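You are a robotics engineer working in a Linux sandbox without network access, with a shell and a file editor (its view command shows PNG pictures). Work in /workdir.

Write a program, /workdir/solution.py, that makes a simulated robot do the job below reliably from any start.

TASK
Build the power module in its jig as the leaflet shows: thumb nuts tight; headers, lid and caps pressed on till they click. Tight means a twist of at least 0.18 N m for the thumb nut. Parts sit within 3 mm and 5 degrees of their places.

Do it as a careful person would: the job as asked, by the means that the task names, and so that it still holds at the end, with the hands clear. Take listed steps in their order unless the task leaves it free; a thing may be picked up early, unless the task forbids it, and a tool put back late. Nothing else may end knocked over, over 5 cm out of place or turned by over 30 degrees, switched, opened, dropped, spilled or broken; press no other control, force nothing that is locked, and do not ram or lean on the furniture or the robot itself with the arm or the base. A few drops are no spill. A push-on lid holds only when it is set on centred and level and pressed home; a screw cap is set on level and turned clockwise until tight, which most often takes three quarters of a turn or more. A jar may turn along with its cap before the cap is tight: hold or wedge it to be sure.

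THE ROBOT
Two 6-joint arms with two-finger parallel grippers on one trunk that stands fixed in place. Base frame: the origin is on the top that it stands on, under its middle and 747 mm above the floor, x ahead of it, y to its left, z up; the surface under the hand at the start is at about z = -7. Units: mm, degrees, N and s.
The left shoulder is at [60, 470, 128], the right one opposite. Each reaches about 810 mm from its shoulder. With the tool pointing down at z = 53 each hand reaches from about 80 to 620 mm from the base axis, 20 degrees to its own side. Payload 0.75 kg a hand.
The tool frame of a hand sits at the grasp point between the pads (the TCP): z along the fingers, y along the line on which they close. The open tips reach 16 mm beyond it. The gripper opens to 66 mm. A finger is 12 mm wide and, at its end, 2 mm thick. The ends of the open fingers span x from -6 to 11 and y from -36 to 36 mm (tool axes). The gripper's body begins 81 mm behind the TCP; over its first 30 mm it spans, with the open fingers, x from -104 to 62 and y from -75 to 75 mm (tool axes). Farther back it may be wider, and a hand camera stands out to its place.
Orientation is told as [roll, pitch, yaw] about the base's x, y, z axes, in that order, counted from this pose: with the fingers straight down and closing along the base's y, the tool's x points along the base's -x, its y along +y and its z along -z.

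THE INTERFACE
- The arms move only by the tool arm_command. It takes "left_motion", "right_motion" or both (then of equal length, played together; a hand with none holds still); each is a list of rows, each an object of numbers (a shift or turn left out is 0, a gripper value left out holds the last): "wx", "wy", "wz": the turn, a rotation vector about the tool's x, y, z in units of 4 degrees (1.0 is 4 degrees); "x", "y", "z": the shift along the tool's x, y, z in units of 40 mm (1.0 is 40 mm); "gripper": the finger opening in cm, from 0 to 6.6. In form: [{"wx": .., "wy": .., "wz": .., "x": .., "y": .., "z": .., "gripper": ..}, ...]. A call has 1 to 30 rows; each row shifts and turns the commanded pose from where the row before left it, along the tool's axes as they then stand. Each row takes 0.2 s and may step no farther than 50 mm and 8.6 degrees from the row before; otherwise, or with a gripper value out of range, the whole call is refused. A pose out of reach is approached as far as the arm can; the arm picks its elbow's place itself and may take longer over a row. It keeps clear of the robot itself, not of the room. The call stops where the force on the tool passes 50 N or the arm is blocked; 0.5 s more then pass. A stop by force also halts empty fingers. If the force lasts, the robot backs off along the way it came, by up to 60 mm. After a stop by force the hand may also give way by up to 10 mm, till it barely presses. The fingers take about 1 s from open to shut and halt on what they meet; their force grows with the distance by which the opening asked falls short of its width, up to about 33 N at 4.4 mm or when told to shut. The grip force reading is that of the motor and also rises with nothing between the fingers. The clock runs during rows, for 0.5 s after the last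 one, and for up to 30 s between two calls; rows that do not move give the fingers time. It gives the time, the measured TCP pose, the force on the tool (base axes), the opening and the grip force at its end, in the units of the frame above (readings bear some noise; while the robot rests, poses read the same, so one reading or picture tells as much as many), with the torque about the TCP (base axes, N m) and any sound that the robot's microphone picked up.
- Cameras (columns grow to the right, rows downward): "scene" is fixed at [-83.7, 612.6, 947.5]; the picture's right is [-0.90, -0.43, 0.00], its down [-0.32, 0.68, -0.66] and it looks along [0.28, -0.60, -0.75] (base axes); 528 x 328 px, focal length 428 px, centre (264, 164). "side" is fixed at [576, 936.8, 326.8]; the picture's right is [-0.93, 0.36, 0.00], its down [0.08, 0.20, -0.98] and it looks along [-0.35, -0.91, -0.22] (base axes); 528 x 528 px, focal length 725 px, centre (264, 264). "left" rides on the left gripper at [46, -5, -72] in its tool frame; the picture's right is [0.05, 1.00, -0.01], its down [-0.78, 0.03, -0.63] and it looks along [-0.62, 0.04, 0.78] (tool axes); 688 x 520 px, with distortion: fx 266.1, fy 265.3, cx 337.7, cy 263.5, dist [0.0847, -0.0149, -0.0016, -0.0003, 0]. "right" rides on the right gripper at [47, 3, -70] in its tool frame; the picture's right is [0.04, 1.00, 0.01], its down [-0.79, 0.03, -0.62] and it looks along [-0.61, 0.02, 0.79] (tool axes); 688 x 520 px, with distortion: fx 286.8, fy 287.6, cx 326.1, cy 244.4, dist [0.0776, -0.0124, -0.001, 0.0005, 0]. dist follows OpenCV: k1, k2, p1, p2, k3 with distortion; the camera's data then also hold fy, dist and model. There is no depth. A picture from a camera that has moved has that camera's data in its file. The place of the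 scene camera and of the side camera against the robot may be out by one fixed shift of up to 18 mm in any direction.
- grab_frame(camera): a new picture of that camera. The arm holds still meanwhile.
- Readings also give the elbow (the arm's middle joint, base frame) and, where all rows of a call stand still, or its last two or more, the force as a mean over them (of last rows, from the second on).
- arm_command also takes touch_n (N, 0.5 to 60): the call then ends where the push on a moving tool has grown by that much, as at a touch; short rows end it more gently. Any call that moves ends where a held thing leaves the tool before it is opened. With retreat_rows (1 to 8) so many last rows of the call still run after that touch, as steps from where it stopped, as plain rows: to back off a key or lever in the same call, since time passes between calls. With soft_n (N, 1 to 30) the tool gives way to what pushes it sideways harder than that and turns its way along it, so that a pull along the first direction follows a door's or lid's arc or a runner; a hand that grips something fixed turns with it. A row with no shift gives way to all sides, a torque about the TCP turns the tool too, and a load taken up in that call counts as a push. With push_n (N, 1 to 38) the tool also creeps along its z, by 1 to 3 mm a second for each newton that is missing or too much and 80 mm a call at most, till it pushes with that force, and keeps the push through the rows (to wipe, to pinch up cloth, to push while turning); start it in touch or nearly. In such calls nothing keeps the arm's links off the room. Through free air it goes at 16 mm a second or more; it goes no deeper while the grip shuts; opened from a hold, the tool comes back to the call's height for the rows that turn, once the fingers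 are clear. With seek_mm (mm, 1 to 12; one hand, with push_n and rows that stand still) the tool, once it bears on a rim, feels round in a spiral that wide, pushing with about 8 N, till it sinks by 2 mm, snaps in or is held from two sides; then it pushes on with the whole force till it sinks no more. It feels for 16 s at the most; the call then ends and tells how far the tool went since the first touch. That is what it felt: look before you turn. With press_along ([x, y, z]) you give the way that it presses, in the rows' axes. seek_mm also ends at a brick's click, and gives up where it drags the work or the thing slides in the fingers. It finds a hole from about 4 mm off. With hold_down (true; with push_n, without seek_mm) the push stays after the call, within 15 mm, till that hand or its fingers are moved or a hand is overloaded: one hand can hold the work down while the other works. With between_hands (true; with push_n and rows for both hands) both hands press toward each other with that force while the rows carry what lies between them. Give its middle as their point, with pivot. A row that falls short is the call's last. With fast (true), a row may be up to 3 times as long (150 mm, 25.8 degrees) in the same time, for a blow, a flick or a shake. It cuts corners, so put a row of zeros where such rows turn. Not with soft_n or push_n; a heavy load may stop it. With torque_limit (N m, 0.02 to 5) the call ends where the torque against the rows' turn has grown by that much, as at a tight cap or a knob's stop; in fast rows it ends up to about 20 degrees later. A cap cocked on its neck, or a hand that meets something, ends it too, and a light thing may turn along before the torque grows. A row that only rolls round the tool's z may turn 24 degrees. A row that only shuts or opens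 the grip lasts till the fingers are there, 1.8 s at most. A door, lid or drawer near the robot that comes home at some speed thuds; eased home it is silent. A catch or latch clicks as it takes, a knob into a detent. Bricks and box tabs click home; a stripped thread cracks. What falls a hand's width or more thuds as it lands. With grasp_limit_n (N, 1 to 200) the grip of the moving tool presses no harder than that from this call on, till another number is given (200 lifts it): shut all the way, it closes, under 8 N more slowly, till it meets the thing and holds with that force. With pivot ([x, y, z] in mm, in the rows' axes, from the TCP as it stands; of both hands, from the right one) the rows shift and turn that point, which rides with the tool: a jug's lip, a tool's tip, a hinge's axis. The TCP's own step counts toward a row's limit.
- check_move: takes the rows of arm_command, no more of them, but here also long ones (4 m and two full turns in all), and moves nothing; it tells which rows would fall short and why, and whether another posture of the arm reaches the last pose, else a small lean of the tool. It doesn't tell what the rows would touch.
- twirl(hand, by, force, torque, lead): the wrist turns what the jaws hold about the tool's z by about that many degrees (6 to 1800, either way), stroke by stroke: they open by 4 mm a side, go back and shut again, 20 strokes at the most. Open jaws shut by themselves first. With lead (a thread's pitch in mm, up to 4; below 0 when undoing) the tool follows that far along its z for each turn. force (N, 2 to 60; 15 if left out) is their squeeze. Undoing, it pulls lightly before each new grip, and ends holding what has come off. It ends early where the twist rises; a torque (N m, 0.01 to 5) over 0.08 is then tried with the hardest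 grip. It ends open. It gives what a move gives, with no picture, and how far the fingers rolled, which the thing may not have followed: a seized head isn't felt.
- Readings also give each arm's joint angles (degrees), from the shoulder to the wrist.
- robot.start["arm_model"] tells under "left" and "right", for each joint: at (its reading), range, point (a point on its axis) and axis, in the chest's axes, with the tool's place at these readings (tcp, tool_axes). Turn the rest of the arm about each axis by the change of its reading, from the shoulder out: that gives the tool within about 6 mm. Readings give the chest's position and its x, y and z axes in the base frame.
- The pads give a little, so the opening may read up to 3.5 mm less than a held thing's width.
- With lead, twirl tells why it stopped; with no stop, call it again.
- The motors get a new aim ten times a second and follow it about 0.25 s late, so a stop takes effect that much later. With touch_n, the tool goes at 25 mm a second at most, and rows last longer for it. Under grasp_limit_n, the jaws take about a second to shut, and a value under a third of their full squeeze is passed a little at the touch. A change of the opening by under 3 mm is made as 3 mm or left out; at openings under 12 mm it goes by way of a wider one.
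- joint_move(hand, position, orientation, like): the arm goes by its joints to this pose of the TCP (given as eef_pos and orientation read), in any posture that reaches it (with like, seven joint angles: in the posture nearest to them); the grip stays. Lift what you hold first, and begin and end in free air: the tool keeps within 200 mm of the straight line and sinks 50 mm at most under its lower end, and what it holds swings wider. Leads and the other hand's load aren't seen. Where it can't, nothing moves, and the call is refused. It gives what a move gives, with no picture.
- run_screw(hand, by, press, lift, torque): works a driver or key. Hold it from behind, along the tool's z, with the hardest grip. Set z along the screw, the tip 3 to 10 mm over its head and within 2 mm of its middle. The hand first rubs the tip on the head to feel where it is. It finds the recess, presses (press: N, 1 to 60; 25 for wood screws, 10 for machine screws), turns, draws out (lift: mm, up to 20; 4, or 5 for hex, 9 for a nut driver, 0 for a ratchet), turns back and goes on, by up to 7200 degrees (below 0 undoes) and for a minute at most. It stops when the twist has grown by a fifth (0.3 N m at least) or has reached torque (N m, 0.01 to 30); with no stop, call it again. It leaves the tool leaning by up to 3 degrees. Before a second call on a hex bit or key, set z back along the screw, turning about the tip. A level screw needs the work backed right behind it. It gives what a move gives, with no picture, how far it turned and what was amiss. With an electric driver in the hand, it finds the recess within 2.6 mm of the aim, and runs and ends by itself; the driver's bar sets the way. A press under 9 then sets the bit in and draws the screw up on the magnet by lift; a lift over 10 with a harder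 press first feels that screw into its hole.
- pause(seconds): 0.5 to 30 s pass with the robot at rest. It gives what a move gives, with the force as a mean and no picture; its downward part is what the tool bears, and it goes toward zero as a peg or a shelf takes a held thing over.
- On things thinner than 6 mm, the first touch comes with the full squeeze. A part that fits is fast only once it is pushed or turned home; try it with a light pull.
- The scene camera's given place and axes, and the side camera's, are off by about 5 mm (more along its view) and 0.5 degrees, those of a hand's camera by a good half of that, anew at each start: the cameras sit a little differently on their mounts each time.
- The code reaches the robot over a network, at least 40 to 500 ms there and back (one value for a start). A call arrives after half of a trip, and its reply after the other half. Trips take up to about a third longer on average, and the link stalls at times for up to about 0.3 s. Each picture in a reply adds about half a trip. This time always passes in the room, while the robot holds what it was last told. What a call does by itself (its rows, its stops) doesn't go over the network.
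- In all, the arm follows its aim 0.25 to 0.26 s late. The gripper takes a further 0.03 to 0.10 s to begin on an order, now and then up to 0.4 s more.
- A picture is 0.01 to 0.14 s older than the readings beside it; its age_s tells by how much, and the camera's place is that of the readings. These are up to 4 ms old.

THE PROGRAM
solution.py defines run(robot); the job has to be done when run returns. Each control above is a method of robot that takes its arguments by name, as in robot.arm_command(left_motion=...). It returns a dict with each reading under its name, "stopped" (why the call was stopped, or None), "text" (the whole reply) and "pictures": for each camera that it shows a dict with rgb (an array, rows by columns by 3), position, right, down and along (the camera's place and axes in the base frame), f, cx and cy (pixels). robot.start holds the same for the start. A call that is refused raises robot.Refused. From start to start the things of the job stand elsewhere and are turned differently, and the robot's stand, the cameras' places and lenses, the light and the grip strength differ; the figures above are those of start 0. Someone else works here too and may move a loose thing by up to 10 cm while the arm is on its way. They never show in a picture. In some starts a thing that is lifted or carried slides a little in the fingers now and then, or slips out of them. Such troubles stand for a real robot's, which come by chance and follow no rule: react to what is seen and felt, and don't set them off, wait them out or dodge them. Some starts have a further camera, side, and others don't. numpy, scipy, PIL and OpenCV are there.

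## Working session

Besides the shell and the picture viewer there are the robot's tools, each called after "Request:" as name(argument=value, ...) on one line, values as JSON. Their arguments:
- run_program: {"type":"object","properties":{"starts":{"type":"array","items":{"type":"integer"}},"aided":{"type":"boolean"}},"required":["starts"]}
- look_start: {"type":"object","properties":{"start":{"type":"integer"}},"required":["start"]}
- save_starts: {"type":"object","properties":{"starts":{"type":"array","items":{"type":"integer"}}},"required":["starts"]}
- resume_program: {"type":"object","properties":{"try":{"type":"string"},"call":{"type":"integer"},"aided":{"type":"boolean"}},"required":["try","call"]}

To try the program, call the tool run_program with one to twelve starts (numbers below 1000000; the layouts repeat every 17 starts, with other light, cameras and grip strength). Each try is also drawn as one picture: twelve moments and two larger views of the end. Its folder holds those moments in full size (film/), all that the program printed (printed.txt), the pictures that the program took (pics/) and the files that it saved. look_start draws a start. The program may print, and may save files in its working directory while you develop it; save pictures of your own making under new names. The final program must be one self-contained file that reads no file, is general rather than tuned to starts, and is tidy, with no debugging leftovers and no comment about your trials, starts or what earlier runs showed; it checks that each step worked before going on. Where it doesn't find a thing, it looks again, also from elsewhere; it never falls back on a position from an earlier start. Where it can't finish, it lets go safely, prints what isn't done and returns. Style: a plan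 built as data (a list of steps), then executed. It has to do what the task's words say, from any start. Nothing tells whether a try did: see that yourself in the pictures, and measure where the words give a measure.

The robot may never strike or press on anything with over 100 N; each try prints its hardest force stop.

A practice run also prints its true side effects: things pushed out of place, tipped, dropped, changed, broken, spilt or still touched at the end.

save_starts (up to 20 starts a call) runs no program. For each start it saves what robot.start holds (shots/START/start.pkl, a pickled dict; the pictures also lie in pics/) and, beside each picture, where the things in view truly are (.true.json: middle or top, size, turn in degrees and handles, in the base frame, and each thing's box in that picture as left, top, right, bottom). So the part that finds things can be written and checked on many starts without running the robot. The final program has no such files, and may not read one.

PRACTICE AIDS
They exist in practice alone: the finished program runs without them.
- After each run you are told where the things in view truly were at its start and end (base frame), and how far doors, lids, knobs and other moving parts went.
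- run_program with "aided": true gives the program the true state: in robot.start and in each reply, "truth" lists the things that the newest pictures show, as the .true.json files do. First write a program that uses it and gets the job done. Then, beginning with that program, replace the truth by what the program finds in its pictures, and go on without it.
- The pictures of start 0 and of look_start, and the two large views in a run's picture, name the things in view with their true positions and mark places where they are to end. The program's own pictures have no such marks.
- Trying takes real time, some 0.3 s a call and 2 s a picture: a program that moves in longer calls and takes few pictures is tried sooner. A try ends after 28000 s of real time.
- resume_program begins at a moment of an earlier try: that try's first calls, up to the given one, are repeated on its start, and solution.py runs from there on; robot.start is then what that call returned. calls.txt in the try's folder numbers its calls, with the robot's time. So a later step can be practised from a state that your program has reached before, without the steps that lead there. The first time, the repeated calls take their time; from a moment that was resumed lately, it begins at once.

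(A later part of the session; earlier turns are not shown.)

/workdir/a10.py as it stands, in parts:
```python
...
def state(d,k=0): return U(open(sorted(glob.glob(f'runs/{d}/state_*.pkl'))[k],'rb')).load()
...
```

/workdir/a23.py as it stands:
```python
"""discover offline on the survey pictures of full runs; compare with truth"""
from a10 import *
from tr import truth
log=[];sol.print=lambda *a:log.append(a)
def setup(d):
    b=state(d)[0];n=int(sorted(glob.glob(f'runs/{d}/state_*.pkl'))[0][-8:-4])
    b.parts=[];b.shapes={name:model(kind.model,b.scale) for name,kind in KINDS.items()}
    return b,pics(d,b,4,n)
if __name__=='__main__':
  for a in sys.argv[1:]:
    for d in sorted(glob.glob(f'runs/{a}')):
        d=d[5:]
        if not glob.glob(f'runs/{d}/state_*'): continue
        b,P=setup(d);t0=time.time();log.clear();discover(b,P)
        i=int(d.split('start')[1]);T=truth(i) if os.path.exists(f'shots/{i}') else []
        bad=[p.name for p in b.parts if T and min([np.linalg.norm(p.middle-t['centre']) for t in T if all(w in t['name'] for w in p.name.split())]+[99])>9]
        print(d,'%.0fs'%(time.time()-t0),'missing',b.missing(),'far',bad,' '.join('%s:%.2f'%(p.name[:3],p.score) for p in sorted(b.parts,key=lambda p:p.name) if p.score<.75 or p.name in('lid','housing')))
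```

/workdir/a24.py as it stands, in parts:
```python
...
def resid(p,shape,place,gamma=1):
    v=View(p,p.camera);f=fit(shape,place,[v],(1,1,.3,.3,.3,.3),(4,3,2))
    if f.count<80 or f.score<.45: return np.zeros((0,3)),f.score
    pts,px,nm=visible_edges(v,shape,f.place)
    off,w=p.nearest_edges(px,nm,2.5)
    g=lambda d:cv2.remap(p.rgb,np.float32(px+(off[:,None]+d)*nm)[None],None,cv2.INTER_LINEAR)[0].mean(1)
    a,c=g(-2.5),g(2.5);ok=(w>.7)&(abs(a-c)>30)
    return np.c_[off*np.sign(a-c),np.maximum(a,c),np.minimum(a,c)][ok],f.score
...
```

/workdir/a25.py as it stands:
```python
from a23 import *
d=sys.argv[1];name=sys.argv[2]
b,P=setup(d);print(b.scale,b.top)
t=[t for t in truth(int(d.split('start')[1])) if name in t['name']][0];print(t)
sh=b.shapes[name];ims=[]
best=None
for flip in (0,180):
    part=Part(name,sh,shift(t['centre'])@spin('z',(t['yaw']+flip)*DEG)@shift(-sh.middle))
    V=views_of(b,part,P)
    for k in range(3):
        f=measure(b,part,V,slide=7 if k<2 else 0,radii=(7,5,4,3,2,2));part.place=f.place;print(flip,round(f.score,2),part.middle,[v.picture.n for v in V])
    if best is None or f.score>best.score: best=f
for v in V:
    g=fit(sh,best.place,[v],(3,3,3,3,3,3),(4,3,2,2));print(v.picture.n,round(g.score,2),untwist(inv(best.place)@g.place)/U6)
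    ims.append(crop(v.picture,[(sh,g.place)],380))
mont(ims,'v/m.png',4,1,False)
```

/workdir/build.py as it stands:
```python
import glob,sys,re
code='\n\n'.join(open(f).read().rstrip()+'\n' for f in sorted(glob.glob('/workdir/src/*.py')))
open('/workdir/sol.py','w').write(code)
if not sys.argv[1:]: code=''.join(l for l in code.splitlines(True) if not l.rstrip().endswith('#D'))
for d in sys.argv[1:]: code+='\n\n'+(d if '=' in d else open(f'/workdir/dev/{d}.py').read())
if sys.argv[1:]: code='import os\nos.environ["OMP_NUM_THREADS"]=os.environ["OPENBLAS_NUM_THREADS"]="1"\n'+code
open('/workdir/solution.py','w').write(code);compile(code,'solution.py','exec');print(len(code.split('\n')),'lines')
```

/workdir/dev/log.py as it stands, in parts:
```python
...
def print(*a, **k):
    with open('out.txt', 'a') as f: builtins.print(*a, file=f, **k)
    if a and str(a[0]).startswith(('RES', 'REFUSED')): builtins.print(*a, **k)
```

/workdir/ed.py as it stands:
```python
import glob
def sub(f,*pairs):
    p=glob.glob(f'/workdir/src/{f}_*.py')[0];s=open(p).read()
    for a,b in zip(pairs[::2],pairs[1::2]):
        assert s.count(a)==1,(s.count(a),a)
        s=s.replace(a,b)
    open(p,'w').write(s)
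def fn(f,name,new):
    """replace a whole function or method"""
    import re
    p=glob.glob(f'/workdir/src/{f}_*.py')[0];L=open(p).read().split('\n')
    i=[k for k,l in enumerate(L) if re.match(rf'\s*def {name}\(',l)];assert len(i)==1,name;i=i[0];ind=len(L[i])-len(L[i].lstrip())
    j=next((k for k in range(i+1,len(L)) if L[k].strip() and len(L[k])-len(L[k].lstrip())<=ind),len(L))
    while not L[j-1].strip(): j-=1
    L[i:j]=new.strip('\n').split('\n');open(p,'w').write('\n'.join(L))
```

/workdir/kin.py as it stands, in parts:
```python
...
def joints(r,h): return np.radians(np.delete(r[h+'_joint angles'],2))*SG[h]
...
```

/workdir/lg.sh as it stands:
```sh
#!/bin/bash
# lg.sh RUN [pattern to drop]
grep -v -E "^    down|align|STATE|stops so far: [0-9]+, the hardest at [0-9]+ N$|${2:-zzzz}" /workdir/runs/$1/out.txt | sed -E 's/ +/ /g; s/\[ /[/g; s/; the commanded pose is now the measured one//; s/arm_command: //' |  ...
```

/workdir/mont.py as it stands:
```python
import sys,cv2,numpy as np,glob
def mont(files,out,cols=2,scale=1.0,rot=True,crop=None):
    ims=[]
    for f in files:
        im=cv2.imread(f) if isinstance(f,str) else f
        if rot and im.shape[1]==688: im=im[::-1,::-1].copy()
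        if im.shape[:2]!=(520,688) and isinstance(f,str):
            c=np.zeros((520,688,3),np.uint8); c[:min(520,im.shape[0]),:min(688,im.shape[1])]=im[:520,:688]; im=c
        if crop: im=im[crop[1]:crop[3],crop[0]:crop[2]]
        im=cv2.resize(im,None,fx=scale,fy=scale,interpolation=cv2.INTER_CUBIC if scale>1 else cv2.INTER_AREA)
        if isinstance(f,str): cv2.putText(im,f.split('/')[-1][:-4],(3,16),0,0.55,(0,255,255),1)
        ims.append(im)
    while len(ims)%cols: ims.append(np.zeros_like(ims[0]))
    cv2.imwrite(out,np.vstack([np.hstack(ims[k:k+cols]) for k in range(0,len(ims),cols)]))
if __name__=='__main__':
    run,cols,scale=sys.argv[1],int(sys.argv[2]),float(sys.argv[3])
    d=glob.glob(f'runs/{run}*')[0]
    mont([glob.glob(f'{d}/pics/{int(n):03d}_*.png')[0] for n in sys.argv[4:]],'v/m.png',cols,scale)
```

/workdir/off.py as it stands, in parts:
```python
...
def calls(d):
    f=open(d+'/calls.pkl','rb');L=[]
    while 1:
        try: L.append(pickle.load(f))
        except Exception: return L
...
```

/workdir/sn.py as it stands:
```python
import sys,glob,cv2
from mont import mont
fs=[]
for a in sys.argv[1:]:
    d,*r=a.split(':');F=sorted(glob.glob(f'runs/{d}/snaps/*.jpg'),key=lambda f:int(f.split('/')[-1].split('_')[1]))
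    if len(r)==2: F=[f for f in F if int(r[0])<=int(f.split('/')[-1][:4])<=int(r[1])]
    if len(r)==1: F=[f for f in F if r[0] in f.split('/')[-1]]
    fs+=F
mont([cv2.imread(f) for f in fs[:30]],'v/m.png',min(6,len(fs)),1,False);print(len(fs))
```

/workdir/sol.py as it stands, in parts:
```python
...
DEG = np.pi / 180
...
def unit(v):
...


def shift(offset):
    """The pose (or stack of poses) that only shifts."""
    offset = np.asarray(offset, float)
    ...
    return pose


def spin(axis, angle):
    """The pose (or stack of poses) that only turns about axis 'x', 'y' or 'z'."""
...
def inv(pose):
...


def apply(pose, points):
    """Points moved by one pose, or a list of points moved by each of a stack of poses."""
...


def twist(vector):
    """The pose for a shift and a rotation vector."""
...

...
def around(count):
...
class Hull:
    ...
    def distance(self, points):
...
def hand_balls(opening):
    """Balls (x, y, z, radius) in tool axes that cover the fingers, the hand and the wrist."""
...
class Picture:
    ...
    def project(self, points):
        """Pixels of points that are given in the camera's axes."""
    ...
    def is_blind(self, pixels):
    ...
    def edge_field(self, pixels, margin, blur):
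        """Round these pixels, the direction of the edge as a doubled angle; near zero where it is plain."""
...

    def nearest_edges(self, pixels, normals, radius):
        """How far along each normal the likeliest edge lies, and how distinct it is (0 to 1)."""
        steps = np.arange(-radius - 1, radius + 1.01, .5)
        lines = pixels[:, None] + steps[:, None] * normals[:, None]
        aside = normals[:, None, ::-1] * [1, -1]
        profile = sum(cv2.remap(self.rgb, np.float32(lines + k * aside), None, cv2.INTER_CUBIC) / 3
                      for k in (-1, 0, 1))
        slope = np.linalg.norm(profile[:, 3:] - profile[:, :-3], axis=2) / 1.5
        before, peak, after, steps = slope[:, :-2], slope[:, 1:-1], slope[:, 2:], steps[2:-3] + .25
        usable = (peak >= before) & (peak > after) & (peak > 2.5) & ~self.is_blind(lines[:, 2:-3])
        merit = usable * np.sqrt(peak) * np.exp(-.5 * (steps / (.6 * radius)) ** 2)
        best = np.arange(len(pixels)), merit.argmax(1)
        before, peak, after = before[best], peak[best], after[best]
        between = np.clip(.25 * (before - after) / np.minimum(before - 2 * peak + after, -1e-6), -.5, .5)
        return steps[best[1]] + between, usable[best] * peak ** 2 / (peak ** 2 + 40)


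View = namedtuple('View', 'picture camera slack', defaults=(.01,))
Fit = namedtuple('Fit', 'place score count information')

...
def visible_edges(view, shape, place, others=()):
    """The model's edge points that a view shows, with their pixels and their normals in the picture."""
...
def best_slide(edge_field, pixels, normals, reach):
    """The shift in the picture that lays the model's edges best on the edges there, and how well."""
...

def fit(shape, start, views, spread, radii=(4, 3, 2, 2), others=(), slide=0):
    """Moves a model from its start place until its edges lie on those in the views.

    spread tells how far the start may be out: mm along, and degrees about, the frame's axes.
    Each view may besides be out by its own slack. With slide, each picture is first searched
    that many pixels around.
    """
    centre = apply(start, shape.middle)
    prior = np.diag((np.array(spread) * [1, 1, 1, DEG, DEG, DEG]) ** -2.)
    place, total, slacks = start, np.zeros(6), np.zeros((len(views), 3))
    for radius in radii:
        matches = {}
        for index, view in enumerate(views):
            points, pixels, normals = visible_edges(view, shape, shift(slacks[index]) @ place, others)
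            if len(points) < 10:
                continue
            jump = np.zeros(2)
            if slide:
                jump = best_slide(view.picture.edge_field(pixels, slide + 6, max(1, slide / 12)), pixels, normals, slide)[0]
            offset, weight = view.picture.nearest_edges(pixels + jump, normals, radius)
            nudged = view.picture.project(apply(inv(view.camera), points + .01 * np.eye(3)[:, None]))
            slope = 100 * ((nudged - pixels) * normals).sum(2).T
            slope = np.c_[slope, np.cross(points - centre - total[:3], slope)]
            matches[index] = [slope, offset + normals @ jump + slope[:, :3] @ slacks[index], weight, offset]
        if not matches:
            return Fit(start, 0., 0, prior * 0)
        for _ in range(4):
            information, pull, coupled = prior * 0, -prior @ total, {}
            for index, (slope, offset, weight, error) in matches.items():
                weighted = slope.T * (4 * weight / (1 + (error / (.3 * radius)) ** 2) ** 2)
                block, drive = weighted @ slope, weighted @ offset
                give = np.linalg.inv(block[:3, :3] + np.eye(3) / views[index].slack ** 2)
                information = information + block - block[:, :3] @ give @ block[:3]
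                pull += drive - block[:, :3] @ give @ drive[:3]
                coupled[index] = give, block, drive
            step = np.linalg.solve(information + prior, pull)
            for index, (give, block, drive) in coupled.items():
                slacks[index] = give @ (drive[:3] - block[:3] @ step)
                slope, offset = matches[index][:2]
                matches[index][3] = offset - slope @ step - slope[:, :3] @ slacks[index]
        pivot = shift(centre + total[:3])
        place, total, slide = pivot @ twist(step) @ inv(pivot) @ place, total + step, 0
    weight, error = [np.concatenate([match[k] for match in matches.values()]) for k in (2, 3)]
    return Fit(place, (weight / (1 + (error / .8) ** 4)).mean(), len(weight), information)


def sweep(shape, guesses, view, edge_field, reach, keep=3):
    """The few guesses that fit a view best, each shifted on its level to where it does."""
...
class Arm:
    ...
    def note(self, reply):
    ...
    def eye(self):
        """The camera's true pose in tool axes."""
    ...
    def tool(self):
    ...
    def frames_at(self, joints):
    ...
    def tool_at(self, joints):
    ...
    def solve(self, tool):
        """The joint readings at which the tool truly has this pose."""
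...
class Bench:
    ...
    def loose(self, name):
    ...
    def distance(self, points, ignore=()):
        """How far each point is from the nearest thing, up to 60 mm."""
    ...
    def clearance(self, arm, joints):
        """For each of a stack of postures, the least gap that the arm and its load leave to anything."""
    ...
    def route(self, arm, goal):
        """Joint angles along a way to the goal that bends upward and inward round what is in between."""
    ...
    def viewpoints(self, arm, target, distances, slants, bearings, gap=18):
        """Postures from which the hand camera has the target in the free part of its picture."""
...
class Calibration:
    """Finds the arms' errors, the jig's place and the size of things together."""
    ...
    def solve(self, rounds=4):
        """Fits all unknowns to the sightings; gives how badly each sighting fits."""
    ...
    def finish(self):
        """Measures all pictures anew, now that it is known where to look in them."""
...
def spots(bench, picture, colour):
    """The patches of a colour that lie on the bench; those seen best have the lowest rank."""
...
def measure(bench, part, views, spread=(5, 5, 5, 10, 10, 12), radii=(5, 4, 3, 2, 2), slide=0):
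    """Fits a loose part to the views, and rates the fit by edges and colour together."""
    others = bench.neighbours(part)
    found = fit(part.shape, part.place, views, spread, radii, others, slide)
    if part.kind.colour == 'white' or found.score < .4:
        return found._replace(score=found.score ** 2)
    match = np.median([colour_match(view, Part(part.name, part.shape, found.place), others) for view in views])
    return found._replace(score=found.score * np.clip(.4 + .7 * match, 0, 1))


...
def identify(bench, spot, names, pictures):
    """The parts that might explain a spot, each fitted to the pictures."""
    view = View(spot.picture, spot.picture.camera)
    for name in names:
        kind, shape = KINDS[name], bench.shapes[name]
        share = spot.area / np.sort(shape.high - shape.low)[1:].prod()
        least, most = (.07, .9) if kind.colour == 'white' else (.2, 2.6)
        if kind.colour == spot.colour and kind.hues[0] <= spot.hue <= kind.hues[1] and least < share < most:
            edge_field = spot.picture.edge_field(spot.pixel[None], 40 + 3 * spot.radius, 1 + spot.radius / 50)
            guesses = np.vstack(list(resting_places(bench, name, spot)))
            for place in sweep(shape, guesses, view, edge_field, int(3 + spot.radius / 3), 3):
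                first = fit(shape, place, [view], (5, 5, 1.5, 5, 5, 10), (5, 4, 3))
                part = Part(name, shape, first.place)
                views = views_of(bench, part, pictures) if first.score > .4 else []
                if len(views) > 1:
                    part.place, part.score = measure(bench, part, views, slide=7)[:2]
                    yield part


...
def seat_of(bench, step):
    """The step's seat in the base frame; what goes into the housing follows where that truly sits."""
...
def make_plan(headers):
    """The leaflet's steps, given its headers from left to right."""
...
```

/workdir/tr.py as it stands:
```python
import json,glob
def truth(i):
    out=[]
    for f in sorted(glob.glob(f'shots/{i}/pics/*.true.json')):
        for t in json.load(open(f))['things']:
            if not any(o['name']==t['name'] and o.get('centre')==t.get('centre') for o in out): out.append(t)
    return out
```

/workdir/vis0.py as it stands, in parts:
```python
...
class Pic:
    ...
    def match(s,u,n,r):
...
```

View /workdir/v/m.png

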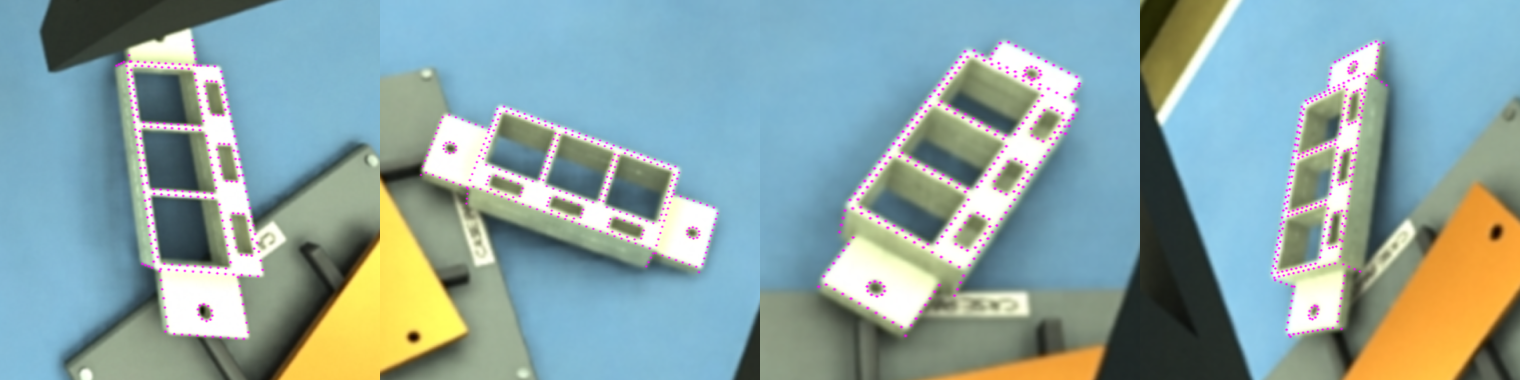

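```bash
cd /workdir; cp -r src src_bak_0515; cat > /tmp/e1.py <<'EOF'
from ed import *
fn(30,'nearest_edges','''
    def nearest_edges(self, pixels, normals, radius):
        """How far along each normal the likeliest edge lies, how distinct it is (0 to 1), and which way glare shifts it."""
        steps = np.arange(-radius - 1, radius + 1.01, .5)
        lines = pixels[:, None] + steps[:, None] * normals[:, None]
        aside = normals[:, None, ::-1] * [1, -1]
        profile = sum(cv2.remap(self.rgb, np.float32(lines + k * aside), None, cv2.INTER_CUBIC) / 3
                      for k in (-1, 0, 1))
        slope = np.linalg.norm(profile[:, 3:] - profile[:, :-3], axis=2) / 1.5
        before, peak, after, steps = slope[:, :-2], slope[:, 1:-1], slope[:, 2:], steps[2:-3] + .25
        usable = (peak >= before) & (peak > after) & (peak > 2.5) & ~self.is_blind(lines[:, 2:-3])
        merit = usable * np.sqrt(peak) * np.exp(-.5 * (steps / (.6 * radius)) ** 2)
        line, best = np.arange(len(pixels)), merit.argmax(1)
        before, peak, after = before[line, best], peak[line, best], after[line, best]
        between = np.clip(.25 * (before - after) / np.minimum(before - 2 * peak + after, -1e-6), -.5, .5)
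        near, far = profile[line, best], profile[line, best + 5]
        clipped, contrast = np.clip((np.maximum(near, far) - 235) / 15, 0, 1), unit(near - far)
        return steps[best] + between, usable[line, best] * peak ** 2 / (peak ** 2 + 40), (clipped * contrast * abs(contrast)).sum(1)
''')
fn(30,'fit','''
def fit(shape, start, views, spread, radii=(4, 3, 2, 2), others=(), slide=0):
    """Moves a model from its start place until its edges lie on those in the views.

    spread tells how far the start may be out: mm along, and degrees about, the frame's axes.
    Each view has unknowns of its own besides: a shift by about its slack, and how far its glare spreads.
    With slide, each picture is first searched that many pixels around.
    """
    centre, own = apply(start, shape.middle), [0, 1, 2, 6]
    prior = np.diag((np.array(spread) * [1, 1, 1, DEG, DEG, DEG]) ** -2.)
    place, total, slacks = start, np.zeros(6), np.zeros((len(views), 4))
    for radius in radii:
        matches = {}
        for index, view in enumerate(views):
            points, pixels, normals = visible_edges(view, shape, shift(slacks[index, :3]) @ place, others)
            if len(points) < 10:
                continue
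            jump = np.zeros(2)
            if slide:
                jump = best_slide(view.picture.edge_field(pixels, slide + 6, max(1, slide / 12)), pixels, normals, slide)[0]
            offset, weight, glare = view.picture.nearest_edges(pixels + jump, normals, radius)
            nudged = view.picture.project(apply(inv(view.camera), points + .01 * np.eye(3)[:, None]))
            slope = 100 * ((nudged - pixels) * normals).sum(2).T
            slope = np.c_[slope, np.cross(points - centre - total[:3], slope), glare]
            matches[index] = [slope, offset + normals @ jump + slope[:, :3] @ slacks[index, :3], weight, offset - glare * slacks[index, 3]]
        if not matches:
            return Fit(start, 0., 0, prior * 0)
        for _ in range(4):
            information, pull, coupled = prior * 0, -prior @ total, {}
            for index, (slope, offset, weight, error) in matches.items():
                weighted = slope.T * (4 * weight / (1 + (error / (.3 * radius)) ** 2) ** 2)
                block, drive = weighted @ slope, weighted @ offset
                give = np.linalg.inv(block[own][:, own] + np.diag(np.r_[[views[index].slack] * 3, .3] ** -2))
                information = information + block[:6, :6] - block[:6, own] @ give @ block[own, :6]
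                pull += drive[:6] - block[:6, own] @ give @ drive[own]
                coupled[index] = give, block, drive
            step = np.linalg.solve(information + prior, pull)
            for index, (give, block, drive) in coupled.items():
                slacks[index] = give @ (drive[own] - block[own, :6] @ step)
                slope, offset = matches[index][:2]
                matches[index][3] = offset - slope[:, :6] @ step - slope[:, own] @ slacks[index]
        pivot = shift(centre + total[:3])
        place, total, slide = pivot @ twist(step) @ inv(pivot) @ place, total + step, 0
    weight, error = [np.concatenate([match[k] for match in matches.values()]) for k in (2, 3)]
    fit.glare = slacks[:, 3]  #D
    return Fit(place, (weight / (1 + (error / .8) ** 4)).mean(), len(weight), information)
''')
EOF
PYTHONPATH=. python3 /tmp/e1.py; python3 build.py log state main "DEV.update(tries=4)"; sed -i 's/print(v.picture.n,round(g.score,2),/print(v.picture.n,round(g.score,2),fit.glare,/' a25.py; python3 a25.py 019_start17 housing; python3 a25.py 019_start13 lid
cat > a26.py <<'EOF'
"""recalibrate offline; compare with truth"""
from a23 import *
def recal(d):
    b,P=setup(d);c=Calibration(b,b.fixtures['jig'].place)
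    c.expected[38:41:2]=-5,.96
    for k,a in enumerate(b.arms): c.values[18*k:18*k+18]=a.errors
    c.pictures=P[:-1];log.clear();c.finish();return b,P,c
if __name__=='__main__':
  for d in sys.argv[1:]:
    b,P,c=recal(d);print(d,log[0][1],'%.4f'%b.scale,log[0][2:],'   was',[l for l in open(f'runs/{d}/out.txt') if l.startswith('cal')][0].strip(),'%.4f'%state(d)[0].scale)
EOF
python3 a26.py 019_start17 019_start7 019_start12 019_start13
```

```text
2003 lines
0.9545344029224712 -7.12926163259522
{'name': 'module housing', 'centre': [199.0, 226.0, 7.0], 'size': [156.0, 51.0, 15.0], 'yaw': 132.0, 'tilt': 5, 'foot_top_z': [-7.0, 22.0], 'box': [565, -22, 716, 75]}
0 0.85 [199.19 226.58   5.94] [32, 40, 36, 20]
0 0.85 [199.18 226.57   5.93] [32, 40, 36, 20]
0 0.85 [199.19 226.58   5.93] [32, 40, 36, 20]
180 0.47 [199.27 226.6    6.17] [32, 40, 36, 20]
180 0.46 [199.28 226.65   6.09] [32, 40, 36, 20]
180 0.46 [199.29 226.65   6.1 ] [32, 40, 36, 20]
32 0.94 [0.79] [-0.18 -0.93 -1.05  0.37 -0.15  0.02]
40 0.96 [0.93] [-0.2   1.55 -0.77 -0.1   0.12  0.12]
36 0.89 [0.95] [ 1.01 -0.34 -0.22  0.13  0.02  0.07]
20 0.87 [0.93] [-0.12  0.33  0.45 -0.58 -0.08 -0.15]
0.9981773413132239 -6.016818867630942
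{'name': 'module lid', 'centre': [402.0, 419.0, 7.0], 'size': [111.0, 41.0, 15.0], 'yaw': 71.0, 'tilt': 4, 'foot_top_z': [-5.0, 19.0], 'box': [624, 151, 708, 224]}
0 0.58 [403.09 421.77   4.85] [25, 41, 21, 43]
0 0.58 [403.09 421.77   4.84] [25, 41, 21, 43]
0 0.58 [403.09 421.78   4.85] [25, 41, 21, 43]
180 0.12 [400.4  421.94   4.48] [25, 41, 21, 43]
180 0.13 [401.45 422.15   5.12] [25, 41, 21, 43]
180 0.13 [401.66 422.09   4.4 ] [25, 41, 21, 43]
25 0.72 [0.] [ 0.26 -0.1   0.73  0.29 -0.62 -0.22]
41 0.69 [0.] [-0.48 -0.38  1.11 -2.9   0.47  0.04]
21 0.81 [0.] [ 0.   -0.48 -0.33 -0.67  0.07 -0.11]
43 0.83 [-0.] [ 0.44  0.   -0.87  0.74 -0.07  0.05]
019_start17 [256.49 -70.66  -7.05  -1.82   0.95] 0.9521 ([('lj', 52)], 51)    was cal [256.33 -70.47  -7.13  -1.82   0.95] [('lj', 38), ('lj', 128), ('lj', 34), ('lj', 44), ('lj', 56)] 46 0.9545
019_start7 [286.36  63.63  -5.72  -1.46   0.94] 0.9423 ([('lj', 39)], 51)    was cal [286.46  63.6   -6.07  -1.46   0.94] [] 38 0.9433
019_start12 [305.81 -16.64  -6.99  -1.41   0.99] 0.9883 ([('lj', 101)], 53)    was cal [305.81 -16.63  -7.05  -1.41   0.99] [('lj', 99)] 46 0.9885
019_start13 [242.89  82.02  -5.98  -1.62   1.  ] 0.9973 ([('lj', 74)], 56)    was cal [242.87  82.11  -6.02  -1.62   1.  ] [('lj', 88)] 49 0.9982
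```

View /workdir/v/m.png

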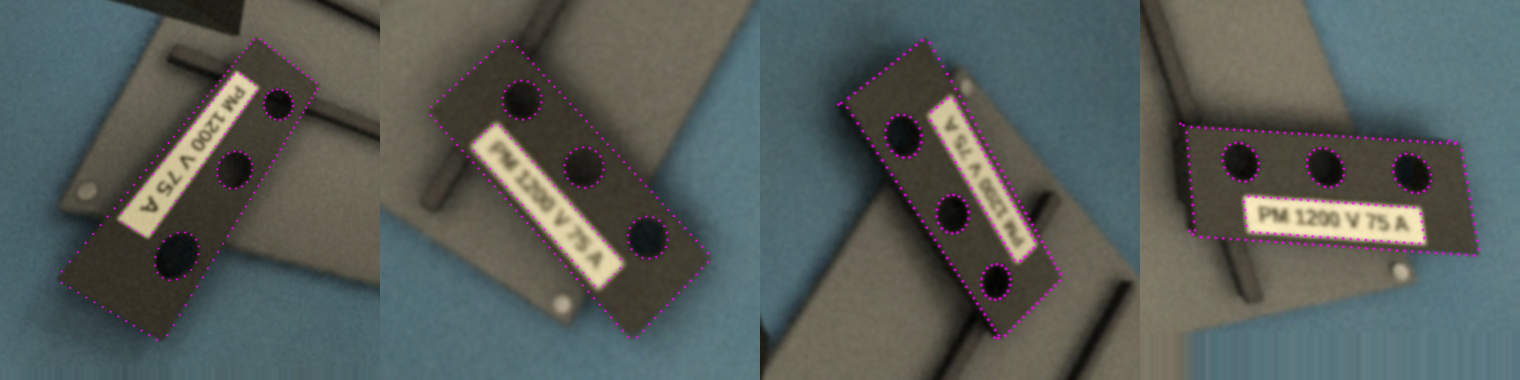

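```bash
cd /workdir; cat > a27.py <<'EOF'
from a23 import *
for d in sys.argv[1:]:
    b,P=setup(d);T=truth(int(d.split('start')[1]));R={}
    S=sorted([s for p in P for s in spots(b,p,'white')],key=lambda s:s.rank)[:70]
    for s in S:
        for part in identify(b,s,['lid','housing'],P):
            t=[t for t in T if part.name in t['name']]
            if not t: continue
            t=t[0];near=np.linalg.norm(part.middle-t['centre'])<5;ok=near and np.cos(np.arctan2(part.place[1,0],part.place[0,0])-t['yaw']*DEG)>.99
            R.setdefault((part.name,'ok' if ok else 'near' if np.linalg.norm(part.middle-t['centre'])<30 else 'false'),[]).append(part.score**.5)
    print(d,{k:(len(v),round(max(v),2),round(np.median(v),2)) for k,v in sorted(R.items())}.__repr__().replace('np.float64','').replace("'",''))
EOF
(python3 a27.py 019_start17 019_start13 019_start14 018_start0 & python3 a27.py 019_start16 019_start7 019_start12 018_start1; wait)
```

```text
019_start17 {(lid, false): (27, (0.44), (0.34)), (lid, ok): (6, (0.86), (0.86))}
019_start13 {(lid, false): (25, (0.41), (0.3)), (lid, ok): (3, (0.76), (0.76))}
019_start14 {(lid, false): (10, (0.42), (0.39)), (lid, ok): (2, (0.84), (0.84))}
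018_start0 {(lid, false): (26, (0.47), (0.4)), (lid, ok): (3, (0.87), (0.87))}
019_start16 {(housing, near): (3, (0.95), (0.95)), (lid, false): (32, (0.52), (0.4)), (lid, ok): (4, (0.83), (0.83))}
019_start7 {(housing, near): (3, (0.93), (0.93)), (lid, false): (27, (0.47), (0.34)), (lid, near): (5, (0.89), (0.89))}
019_start12 {(housing, false): (4, (0.39), (0.38)), (housing, ok): (2, (0.96), (0.96)), (lid, false): (38, (0.46), (0.39)), (lid, ok): (3, (0.89), (0.89))}
018_start1 {(housing, near): (1, (0.47), (0.47)), (housing, ok): (2, (0.95), (0.95)), (lid, false): (23, (0.4), (0.34)), (lid, ok): (6, (0.95), (0.95))}
```

```bash
cd /workdir; cat > /tmp/e1.py <<'EOF'
from ed import *
sub(75,"found._replace(score=found.score ** 2)","found._replace(score=found.score ** 1.5)",
"""            for place in sweep(shape, guesses, view, edge_field, int(3 + spot.radius / 3), 3):
""","""            places = sweep(shape, guesses, view, edge_field, int(3 + spot.radius / 3), 3)
            for place in places + [place @ spin('z', np.pi) for place in places if name == 'housing']:
""")
EOF
PYTHONPATH=. python3 /tmp/e1.py; python3 build.py log state main "DEV.update(tries=4)"; ./lg.sh 019_start10 | tail -22;  ./lg.sh 019_start13 | tail -22
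```

```text
2004 lines
 press #559 [-0.72 -0.13 -1.54] [1.3, -3.1, 26.2]
 seat blue header #566 0.81 120 [-0.37 0.91 0.12 2.2 0.91 1.56]
== 11 set in the green header (0.0, -20.4, 12.4)
 inspect green header #571 0.81 2 [-0.07 -0.02 0.14 -0.35 0.06 -0.07]
 ends [np.float64(7.350805258562754), 1.2]
 grasp right 13.0 True leans [38, 53] [355.35 -370.5 0.35] [263.49 58.32 31.97]
 last look #575 0.82 [-0.36 0.11 0.1 0.54 -0. 0.8 ]
 gripped #580 15.7 of 16.8 24.7 [0.08 1.3 0.16 -0.23 0.08 -0.88]
 in hand #583 0.68 47 [0.18 0.12 0.14] [-0.05 -0.06 0.2 ]
 at #590 [-0.55 -0.63 4.92 -0.1 0.93 0.47] [0.7, 3.0, 5.1]
 at #591 [-0.6 -0.68 0.75 -0.2 0.86 0.45] [-0.5, 2.8, 2.9]
set in the green header: the right arm has no free way
RES #595 set in the green header the right arm has no free way
set in the green header: the right arm has no free way
RES #598 set in the green header the right arm has no free way
set in the green header: the right arm has no free way
RES #601 set in the green header the right arm has no free way
set in the green header: the right arm has no free way
RES #604 set in the green header the right arm has no free way
set in the green header: a pose is out of the right arm's reach
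RES #606 set in the green header a pose is out of the right arm's reach
RES gave up at 11 "set in the green header" went wrong time and again
 press #583 [-0.75 -0.24 -0.99] [1.5, -2.5, 15.0]
 seat blue header #590 0.76 133 [0.16 0.02 -0.21 0.67 -0.33 -0.42]
== 11 set in the green header (0.0, -20.4, 12.4)
 inspect green header #595 0.85 2 [0.01 0.02 0.07 0.39 0.03 -0.69]
 ends [np.float64(4.585838978411511), 1.2]
 grasp right 12.4 True leans [45, 45] [341.91 -163.63 4.26] [222.15 82.94 32.41]
 last look #599 0.88 [-0.31 0.12 0.14 -0.03 -0.01 0.26]
 gripped #604 17.0 of 18.1 22.1 [0.15 1.47 0.22 -0.61 0.21 -0.27]
 in hand #607 0.74 59 [0.58 -0.06 0. ] [0.01 -0.25 0.1 ]
 at #614 [-0.35 -0.69 6.16 -0.01 0.45 0.38] [0.2, 0.9, 3.4]
 at #615 [0.03 -0.82 1.76 -0.12 0.58 0.42] [-0.7, 1.6, 2.9]
set in the green header: the right arm has no free way
RES #619 set in the green header the right arm has no free way
set in the green header: the right arm has no free way
RES #622 set in the green header the right arm has no free way
set in the green header: the right arm has no free way
RES #625 set in the green header the right arm has no free way
set in the green header: a pose is out of the right arm's reach
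RES #627 set in the green header a pose is out of the right arm's reach
set in the green header: a pose is out of the right arm's reach
RES #629 set in the green header a pose is out of the right arm's reach
RES gave up at 11 "set in the green header" went wrong time and again
```

```bash
cd /workdir; cat > a28.py <<'EOF'
from a10 import *
def at(d,n):
    fs=sorted(glob.glob(f'runs/{d}/state_*.pkl'));k=max(i for i,f in enumerate(fs) if int(f[-8:-4])<=n)
    b,h,k=state(d,k);L=calls('runs/'+d)
    for a in b.arms: a.note([r for _,_,r in L[:n+1] if 'left_eef_pos' in r][-1])
    return b,make_plan(h)[k]
if __name__=='__main__':
  for d,n in (('019_start10',595),('019_start13',619)):
    b,step=at(d,n);arm=b.arms[1];part=b.loose(step.name)[0];part.place=seat_of(b,step)
    size=np.linalg.norm(part.shape.high - part.shape.low)
    postures = b.viewpoints(arm, part.middle, 110 + size * np.array([.5, 1.2, 1.2]) + [0, 0, 70], (0, 20, 40), around(8))
    sides = (arm.tool_at(postures) @ arm.eye)[:, :3, 3] - part.middle
    o=np.argsort(abs(postures - arm.joints).max(1) + np.linalg.norm(sides, axis=1) / 50)
    print(d,arm.joints/DEG,b.clearance(arm,arm.joints[None]),len(o),arm.tool[:3,2:].T)
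    for k in o[:6]:
        try: b.route(arm,postures[k]);r='ok'
        except Trouble as e: r=e
        print(postures[k]/DEG,r,b.clearance(arm,np.linspace(arm.joints,postures[k],8)))
    fr=arm.frames_at(arm.joints);balls=hand_balls(66)
    for t in [*b.fixtures.values(),*b.parts]:
        g=min((t.shape.distance(apply(inv(t.place)@fr[6],balls[:,:3]))-balls[:,3]).min(),t.shape.distance(apply(inv(t.place)@fr[2],np.outer([120,180,240],Z))).min()-36)
        if g<25: print(t.name,round(g,1))
EOF
python3 a28.py
```

```text
019_start10 [ 89.7   49.32  52.1  -51.06  88.98 105.13] [-3.33] 198 [[  0.78  -0.11  -0.61]
 [216.08  68.53  97.38]]
[ 75.38  32.3   73.91 -21.47  59.24 111.96] the right arm has no free way [-3.33 10.14 20.03 16.74 14.39 15.75 17.52 18.95]
[ 77.88  48.93  43.79 -23.63  90.56 150.95] the right arm has no free way [-3.33  9.81 19.47 22.97 22.88 21.69 20.6  21.03]
[ 76.92  30.75  73.35 -21.39  61.75 112.62] the right arm has no free way [-3.33  9.42 23.98 22.66 24.31 27.03 27.84 28.38]
[ 77.14  41.66  52.77 -19.21  80.97  80.59] the right arm has no free way [-3.33 10.55 22.98 22.8  20.99 21.65 23.15 27.85]
[ 79.03  51.95  34.96 -23.73  96.33 149.6 ] the right arm has no free way [-3.33  8.58 17.42 27.8  30.56 30.16 31.76 34.46]
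[ 71.15  37.43  58.3   -6.25  76.   146.75] the right arm has no free way [-3.33 16.16 20.36 20.67 22.74 23.92 26.66 27.66]
trunk -3.3
019_start13 [ 92.73  48.32  47.96 -46.34  88.94  96.43] [-21.6] 182 [[  0.7   -0.02  -0.72]
 [178.44  87.92 106.6 ]]
[ 82.4   34.32  69.83 -25.06  64.95 114.7 ] the right arm has no free way [-21.6   -8.6    3.26  12.6   23.83  23.13  21.6   20.4 ]
[ 76.12  29.75  76.66  -7.93  55.51 133.37] the right arm has no free way [-21.6   -1.07  15.74  19.09  18.07  18.85  18.    20.44]
[73.52 52.67 31.87 -2.15 96.38 71.19] the right arm has no free way [-21.6    1.85  17.7   12.06   9.16   8.09  11.63  18.22]
[73.52 37.6  60.68 -1.61 72.5  99.35] the right arm has no free way [-21.6    1.78  19.09  12.76  11.29  12.4   16.08  19.12]
[ 84.05  33.04  68.62 -24.92  67.86 115.26] the right arm has no free way [-21.6  -10.63  -0.27   5.92  17.24  25.98  30.89  32.76]
[ 83.43  44.44  46.47 -22.04  87.66  81.92] the right arm has no free way [-21.6   -9.93   1.15  11.31  21.39  27.62  30.25  32.82]
trunk -21.6
```

```bash
cd /workdir; cat > a29.py <<'EOF'
import glob,sys,re,numpy as np
R={}
for d in [d for a in sys.argv[1:] for d in sorted(glob.glob(f'runs/{a}_*'))]:
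    name=''
    for l in open(d+'/out.txt'):
        if l.startswith('=='): name=re.sub(r' \(.*','',l.strip()).split()[-1]
        m=re.match(r'  (in hand|last look|inspect|seat).*?#(\d+) ([-\d.]+)',l)
        if m: R.setdefault((m[1],name),[]).append((float(m[3]),d[5:8]+'/'+d.split('start')[1]+'#'+m[2]))
for k,v in sorted(R.items()):
    v.sort();print(*k,len(v),'med',v[len(v)//2][0],*['%.2f(%s)'%x for x in v[:4]])
EOF
python3 a29.py 018 019; ./lg.sh 019_start9 | tail -22
```

```text
in hand cap 30 med 0.76 0.63(018/3#765) 0.64(018/3#714) 0.65(019/11#890) 0.68(019/14#770)
in hand header 78 med 0.79 0.65(019/14#613) 0.66(019/10#532) 0.66(019/14#590) 0.66(019/16#797)
in hand housing 31 med 0.93 0.41(019/17#368) 0.44(019/17#354) 0.54(019/17#385) 0.89(019/10#149)
in hand lid 12 med 0.87 0.82(018/4#810) 0.84(018/4#802) 0.84(019/11#740) 0.85(018/3#656)
in hand nut 54 med 0.75 0.62(019/9#275) 0.63(018/3#169) 0.63(018/3#277) 0.64(019/17#433)
in hand plate 50 med 0.89 0.68(018/4#116) 0.69(018/4#120) 0.78(018/6#101) 0.78(019/16#349)
in hand substrate 43 med 0.84 0.48(019/7#460) 0.70(019/12#446) 0.70(019/17#747) 0.70(019/9#432)
inspect cap 34 med 0.85 0.00(018/3#695) 0.76(019/11#880) 0.78(019/11#830) 0.80(019/14#760)
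inspect header 82 med 0.83 0.16(019/12#500) 0.58(019/9#525) 0.60(019/7#630) 0.64(019/17#879)
inspect housing 21 med 0.93 0.55(019/17#323) 0.78(019/13#128) 0.89(018/0#213) 0.91(019/14#127)
inspect lid 17 med 0.79 0.03(019/9#708) 0.23(019/18#740) 0.73(019/9#751) 0.74(018/3#646)
inspect nut 55 med 0.71 0.00(019/17#587) 0.60(019/13#162) 0.63(019/17#444) 0.63(019/17#602)
inspect plate 19 med 0.95 0.91(018/1#89) 0.92(019/18#89) 0.93(019/13#91) 0.93(019/16#210)
inspect substrate 48 med 0.86 0.78(018/6#437) 0.78(019/14#490) 0.79(019/9#359) 0.80(018/4#507)
last look cap 30 med 0.8 0.71(018/3#705) 0.73(018/3#755) 0.73(018/3#803) 0.73(018/4#882)
last look header 73 med 0.85 0.66(018/4#571) 0.69(019/9#623) 0.70(018/6#563) 0.70(019/10#524)
last look housing 18 med 0.95 0.55(019/17#325) 0.85(019/13#130) 0.93(018/4#156) 0.94(018/1#125)
last look lid 11 med 0.8 0.75(018/6#717) 0.75(019/7#710) 0.76(019/14#705) 0.77(019/17#1038)
last look nut 44 med 0.73 0.59(018/1#164) 0.60(019/13#164) 0.62(019/10#171) 0.62(019/17#421)
last look plate 19 med 0.98 0.93(019/13#93) 0.94(019/11#91) 0.95(019/16#212) 0.96(019/16#327)
last look substrate 42 med 0.88 0.79(019/17#770) 0.82(019/7#384) 0.83(019/12#409) 0.83(019/16#720)
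seat cap 60 med 0.81 0.74(019/16#1057) 0.75(019/14#785) 0.75(019/16#1103) 0.76(019/12#834)
seat header 76 med 0.84 0.73(019/13#575) 0.75(018/4#680) 0.76(019/13#590) 0.77(018/4#694)
seat housing 18 med 0.96 0.77(019/17#414) 0.91(019/13#158) 0.92(018/4#184) 0.95(019/16#418)
seat lid 21 med 0.89 0.71(019/9#746) 0.82(018/3#690) 0.87(018/4#834) 0.87(019/16#1010)
seat nut 64 med 0.67 0.16(018/1#188) 0.18(018/6#186) 0.22(018/0#310) 0.25(018/2#323)
seat plate 17 med 0.94 0.89(019/13#124) 0.92(019/17#180) 0.93(018/2#122) 0.93(018/6#124)
seat substrate 42 med 0.85 0.72(018/3#398) 0.73(019/9#383) 0.74(019/11#494) 0.74(019/7#408)
 grasp left 5.0 True leans [8, 8] [144.39 28.75 -1.49] [277.71 23.9 37.4 ]
 last look #721 0.81 [-0.31 0.12 -0.12 -0.65 0.46 0.03]
 gripped #726 38.4 of 39.5 23.0 [0.44 0.92 0.34 -0.14 0.08 -0.5 ]
 in hand #729 0.89 197 [-0.17 -0.03 -0.23] [0.54 0.06 0.48]
 at #734 [0.88 -0.03 24.23 -0.3 -0.09 -0.06] [0.6, -0.6, 3.0]
 at #735 [0.61 0.06 19.72 -0.29 -0.09 -0.02] [1.6, -1.1, 2.5]
 at #736 [0.64 0.23 14.61 -0.27 -0.08 0.03] [2.0, -1.4, 3.0]
 at #737 [0.64 0.15 12.61 -0.26 -0.08 0.04] [2.0, 0.1, 9.8]
 at #738 [-0.58 1.01 8.27 -0.25 0.02 -0.02] wiggled
 seat lid #746 0.71 381 [-0.15 2.61 2.61 1.14 0.03 0.03]
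set in the lid: the lid does not sit right
RES #746 set in the lid the lid does not sit right
 inspect lid #751 0.73 2 [-0.36 -0.2 -1.02 -0.86 0.17 -0.07]
set in the lid: there is no way to take the lid
RES #751 set in the lid there is no way to take the lid
 inspect lid #756 0.74 2 [0.06 0.12 0.04 0.15 -0.13 0.04]
set in the lid: there is no way to take the lid
RES #756 set in the lid there is no way to take the lid
 inspect lid #761 0.79 2 [-0.07 -0.16 0.06 -0.03 -0.05 0.03]
set in the lid: there is no way to take the lid
RES #761 set in the lid there is no way to take the lid
RES gave up at 15 "set in the lid" went wrong time and again
```

```bash
cd /workdir; python3 sn.py 019_start9:729:752 019_start11:740:760
```

```text
8
```

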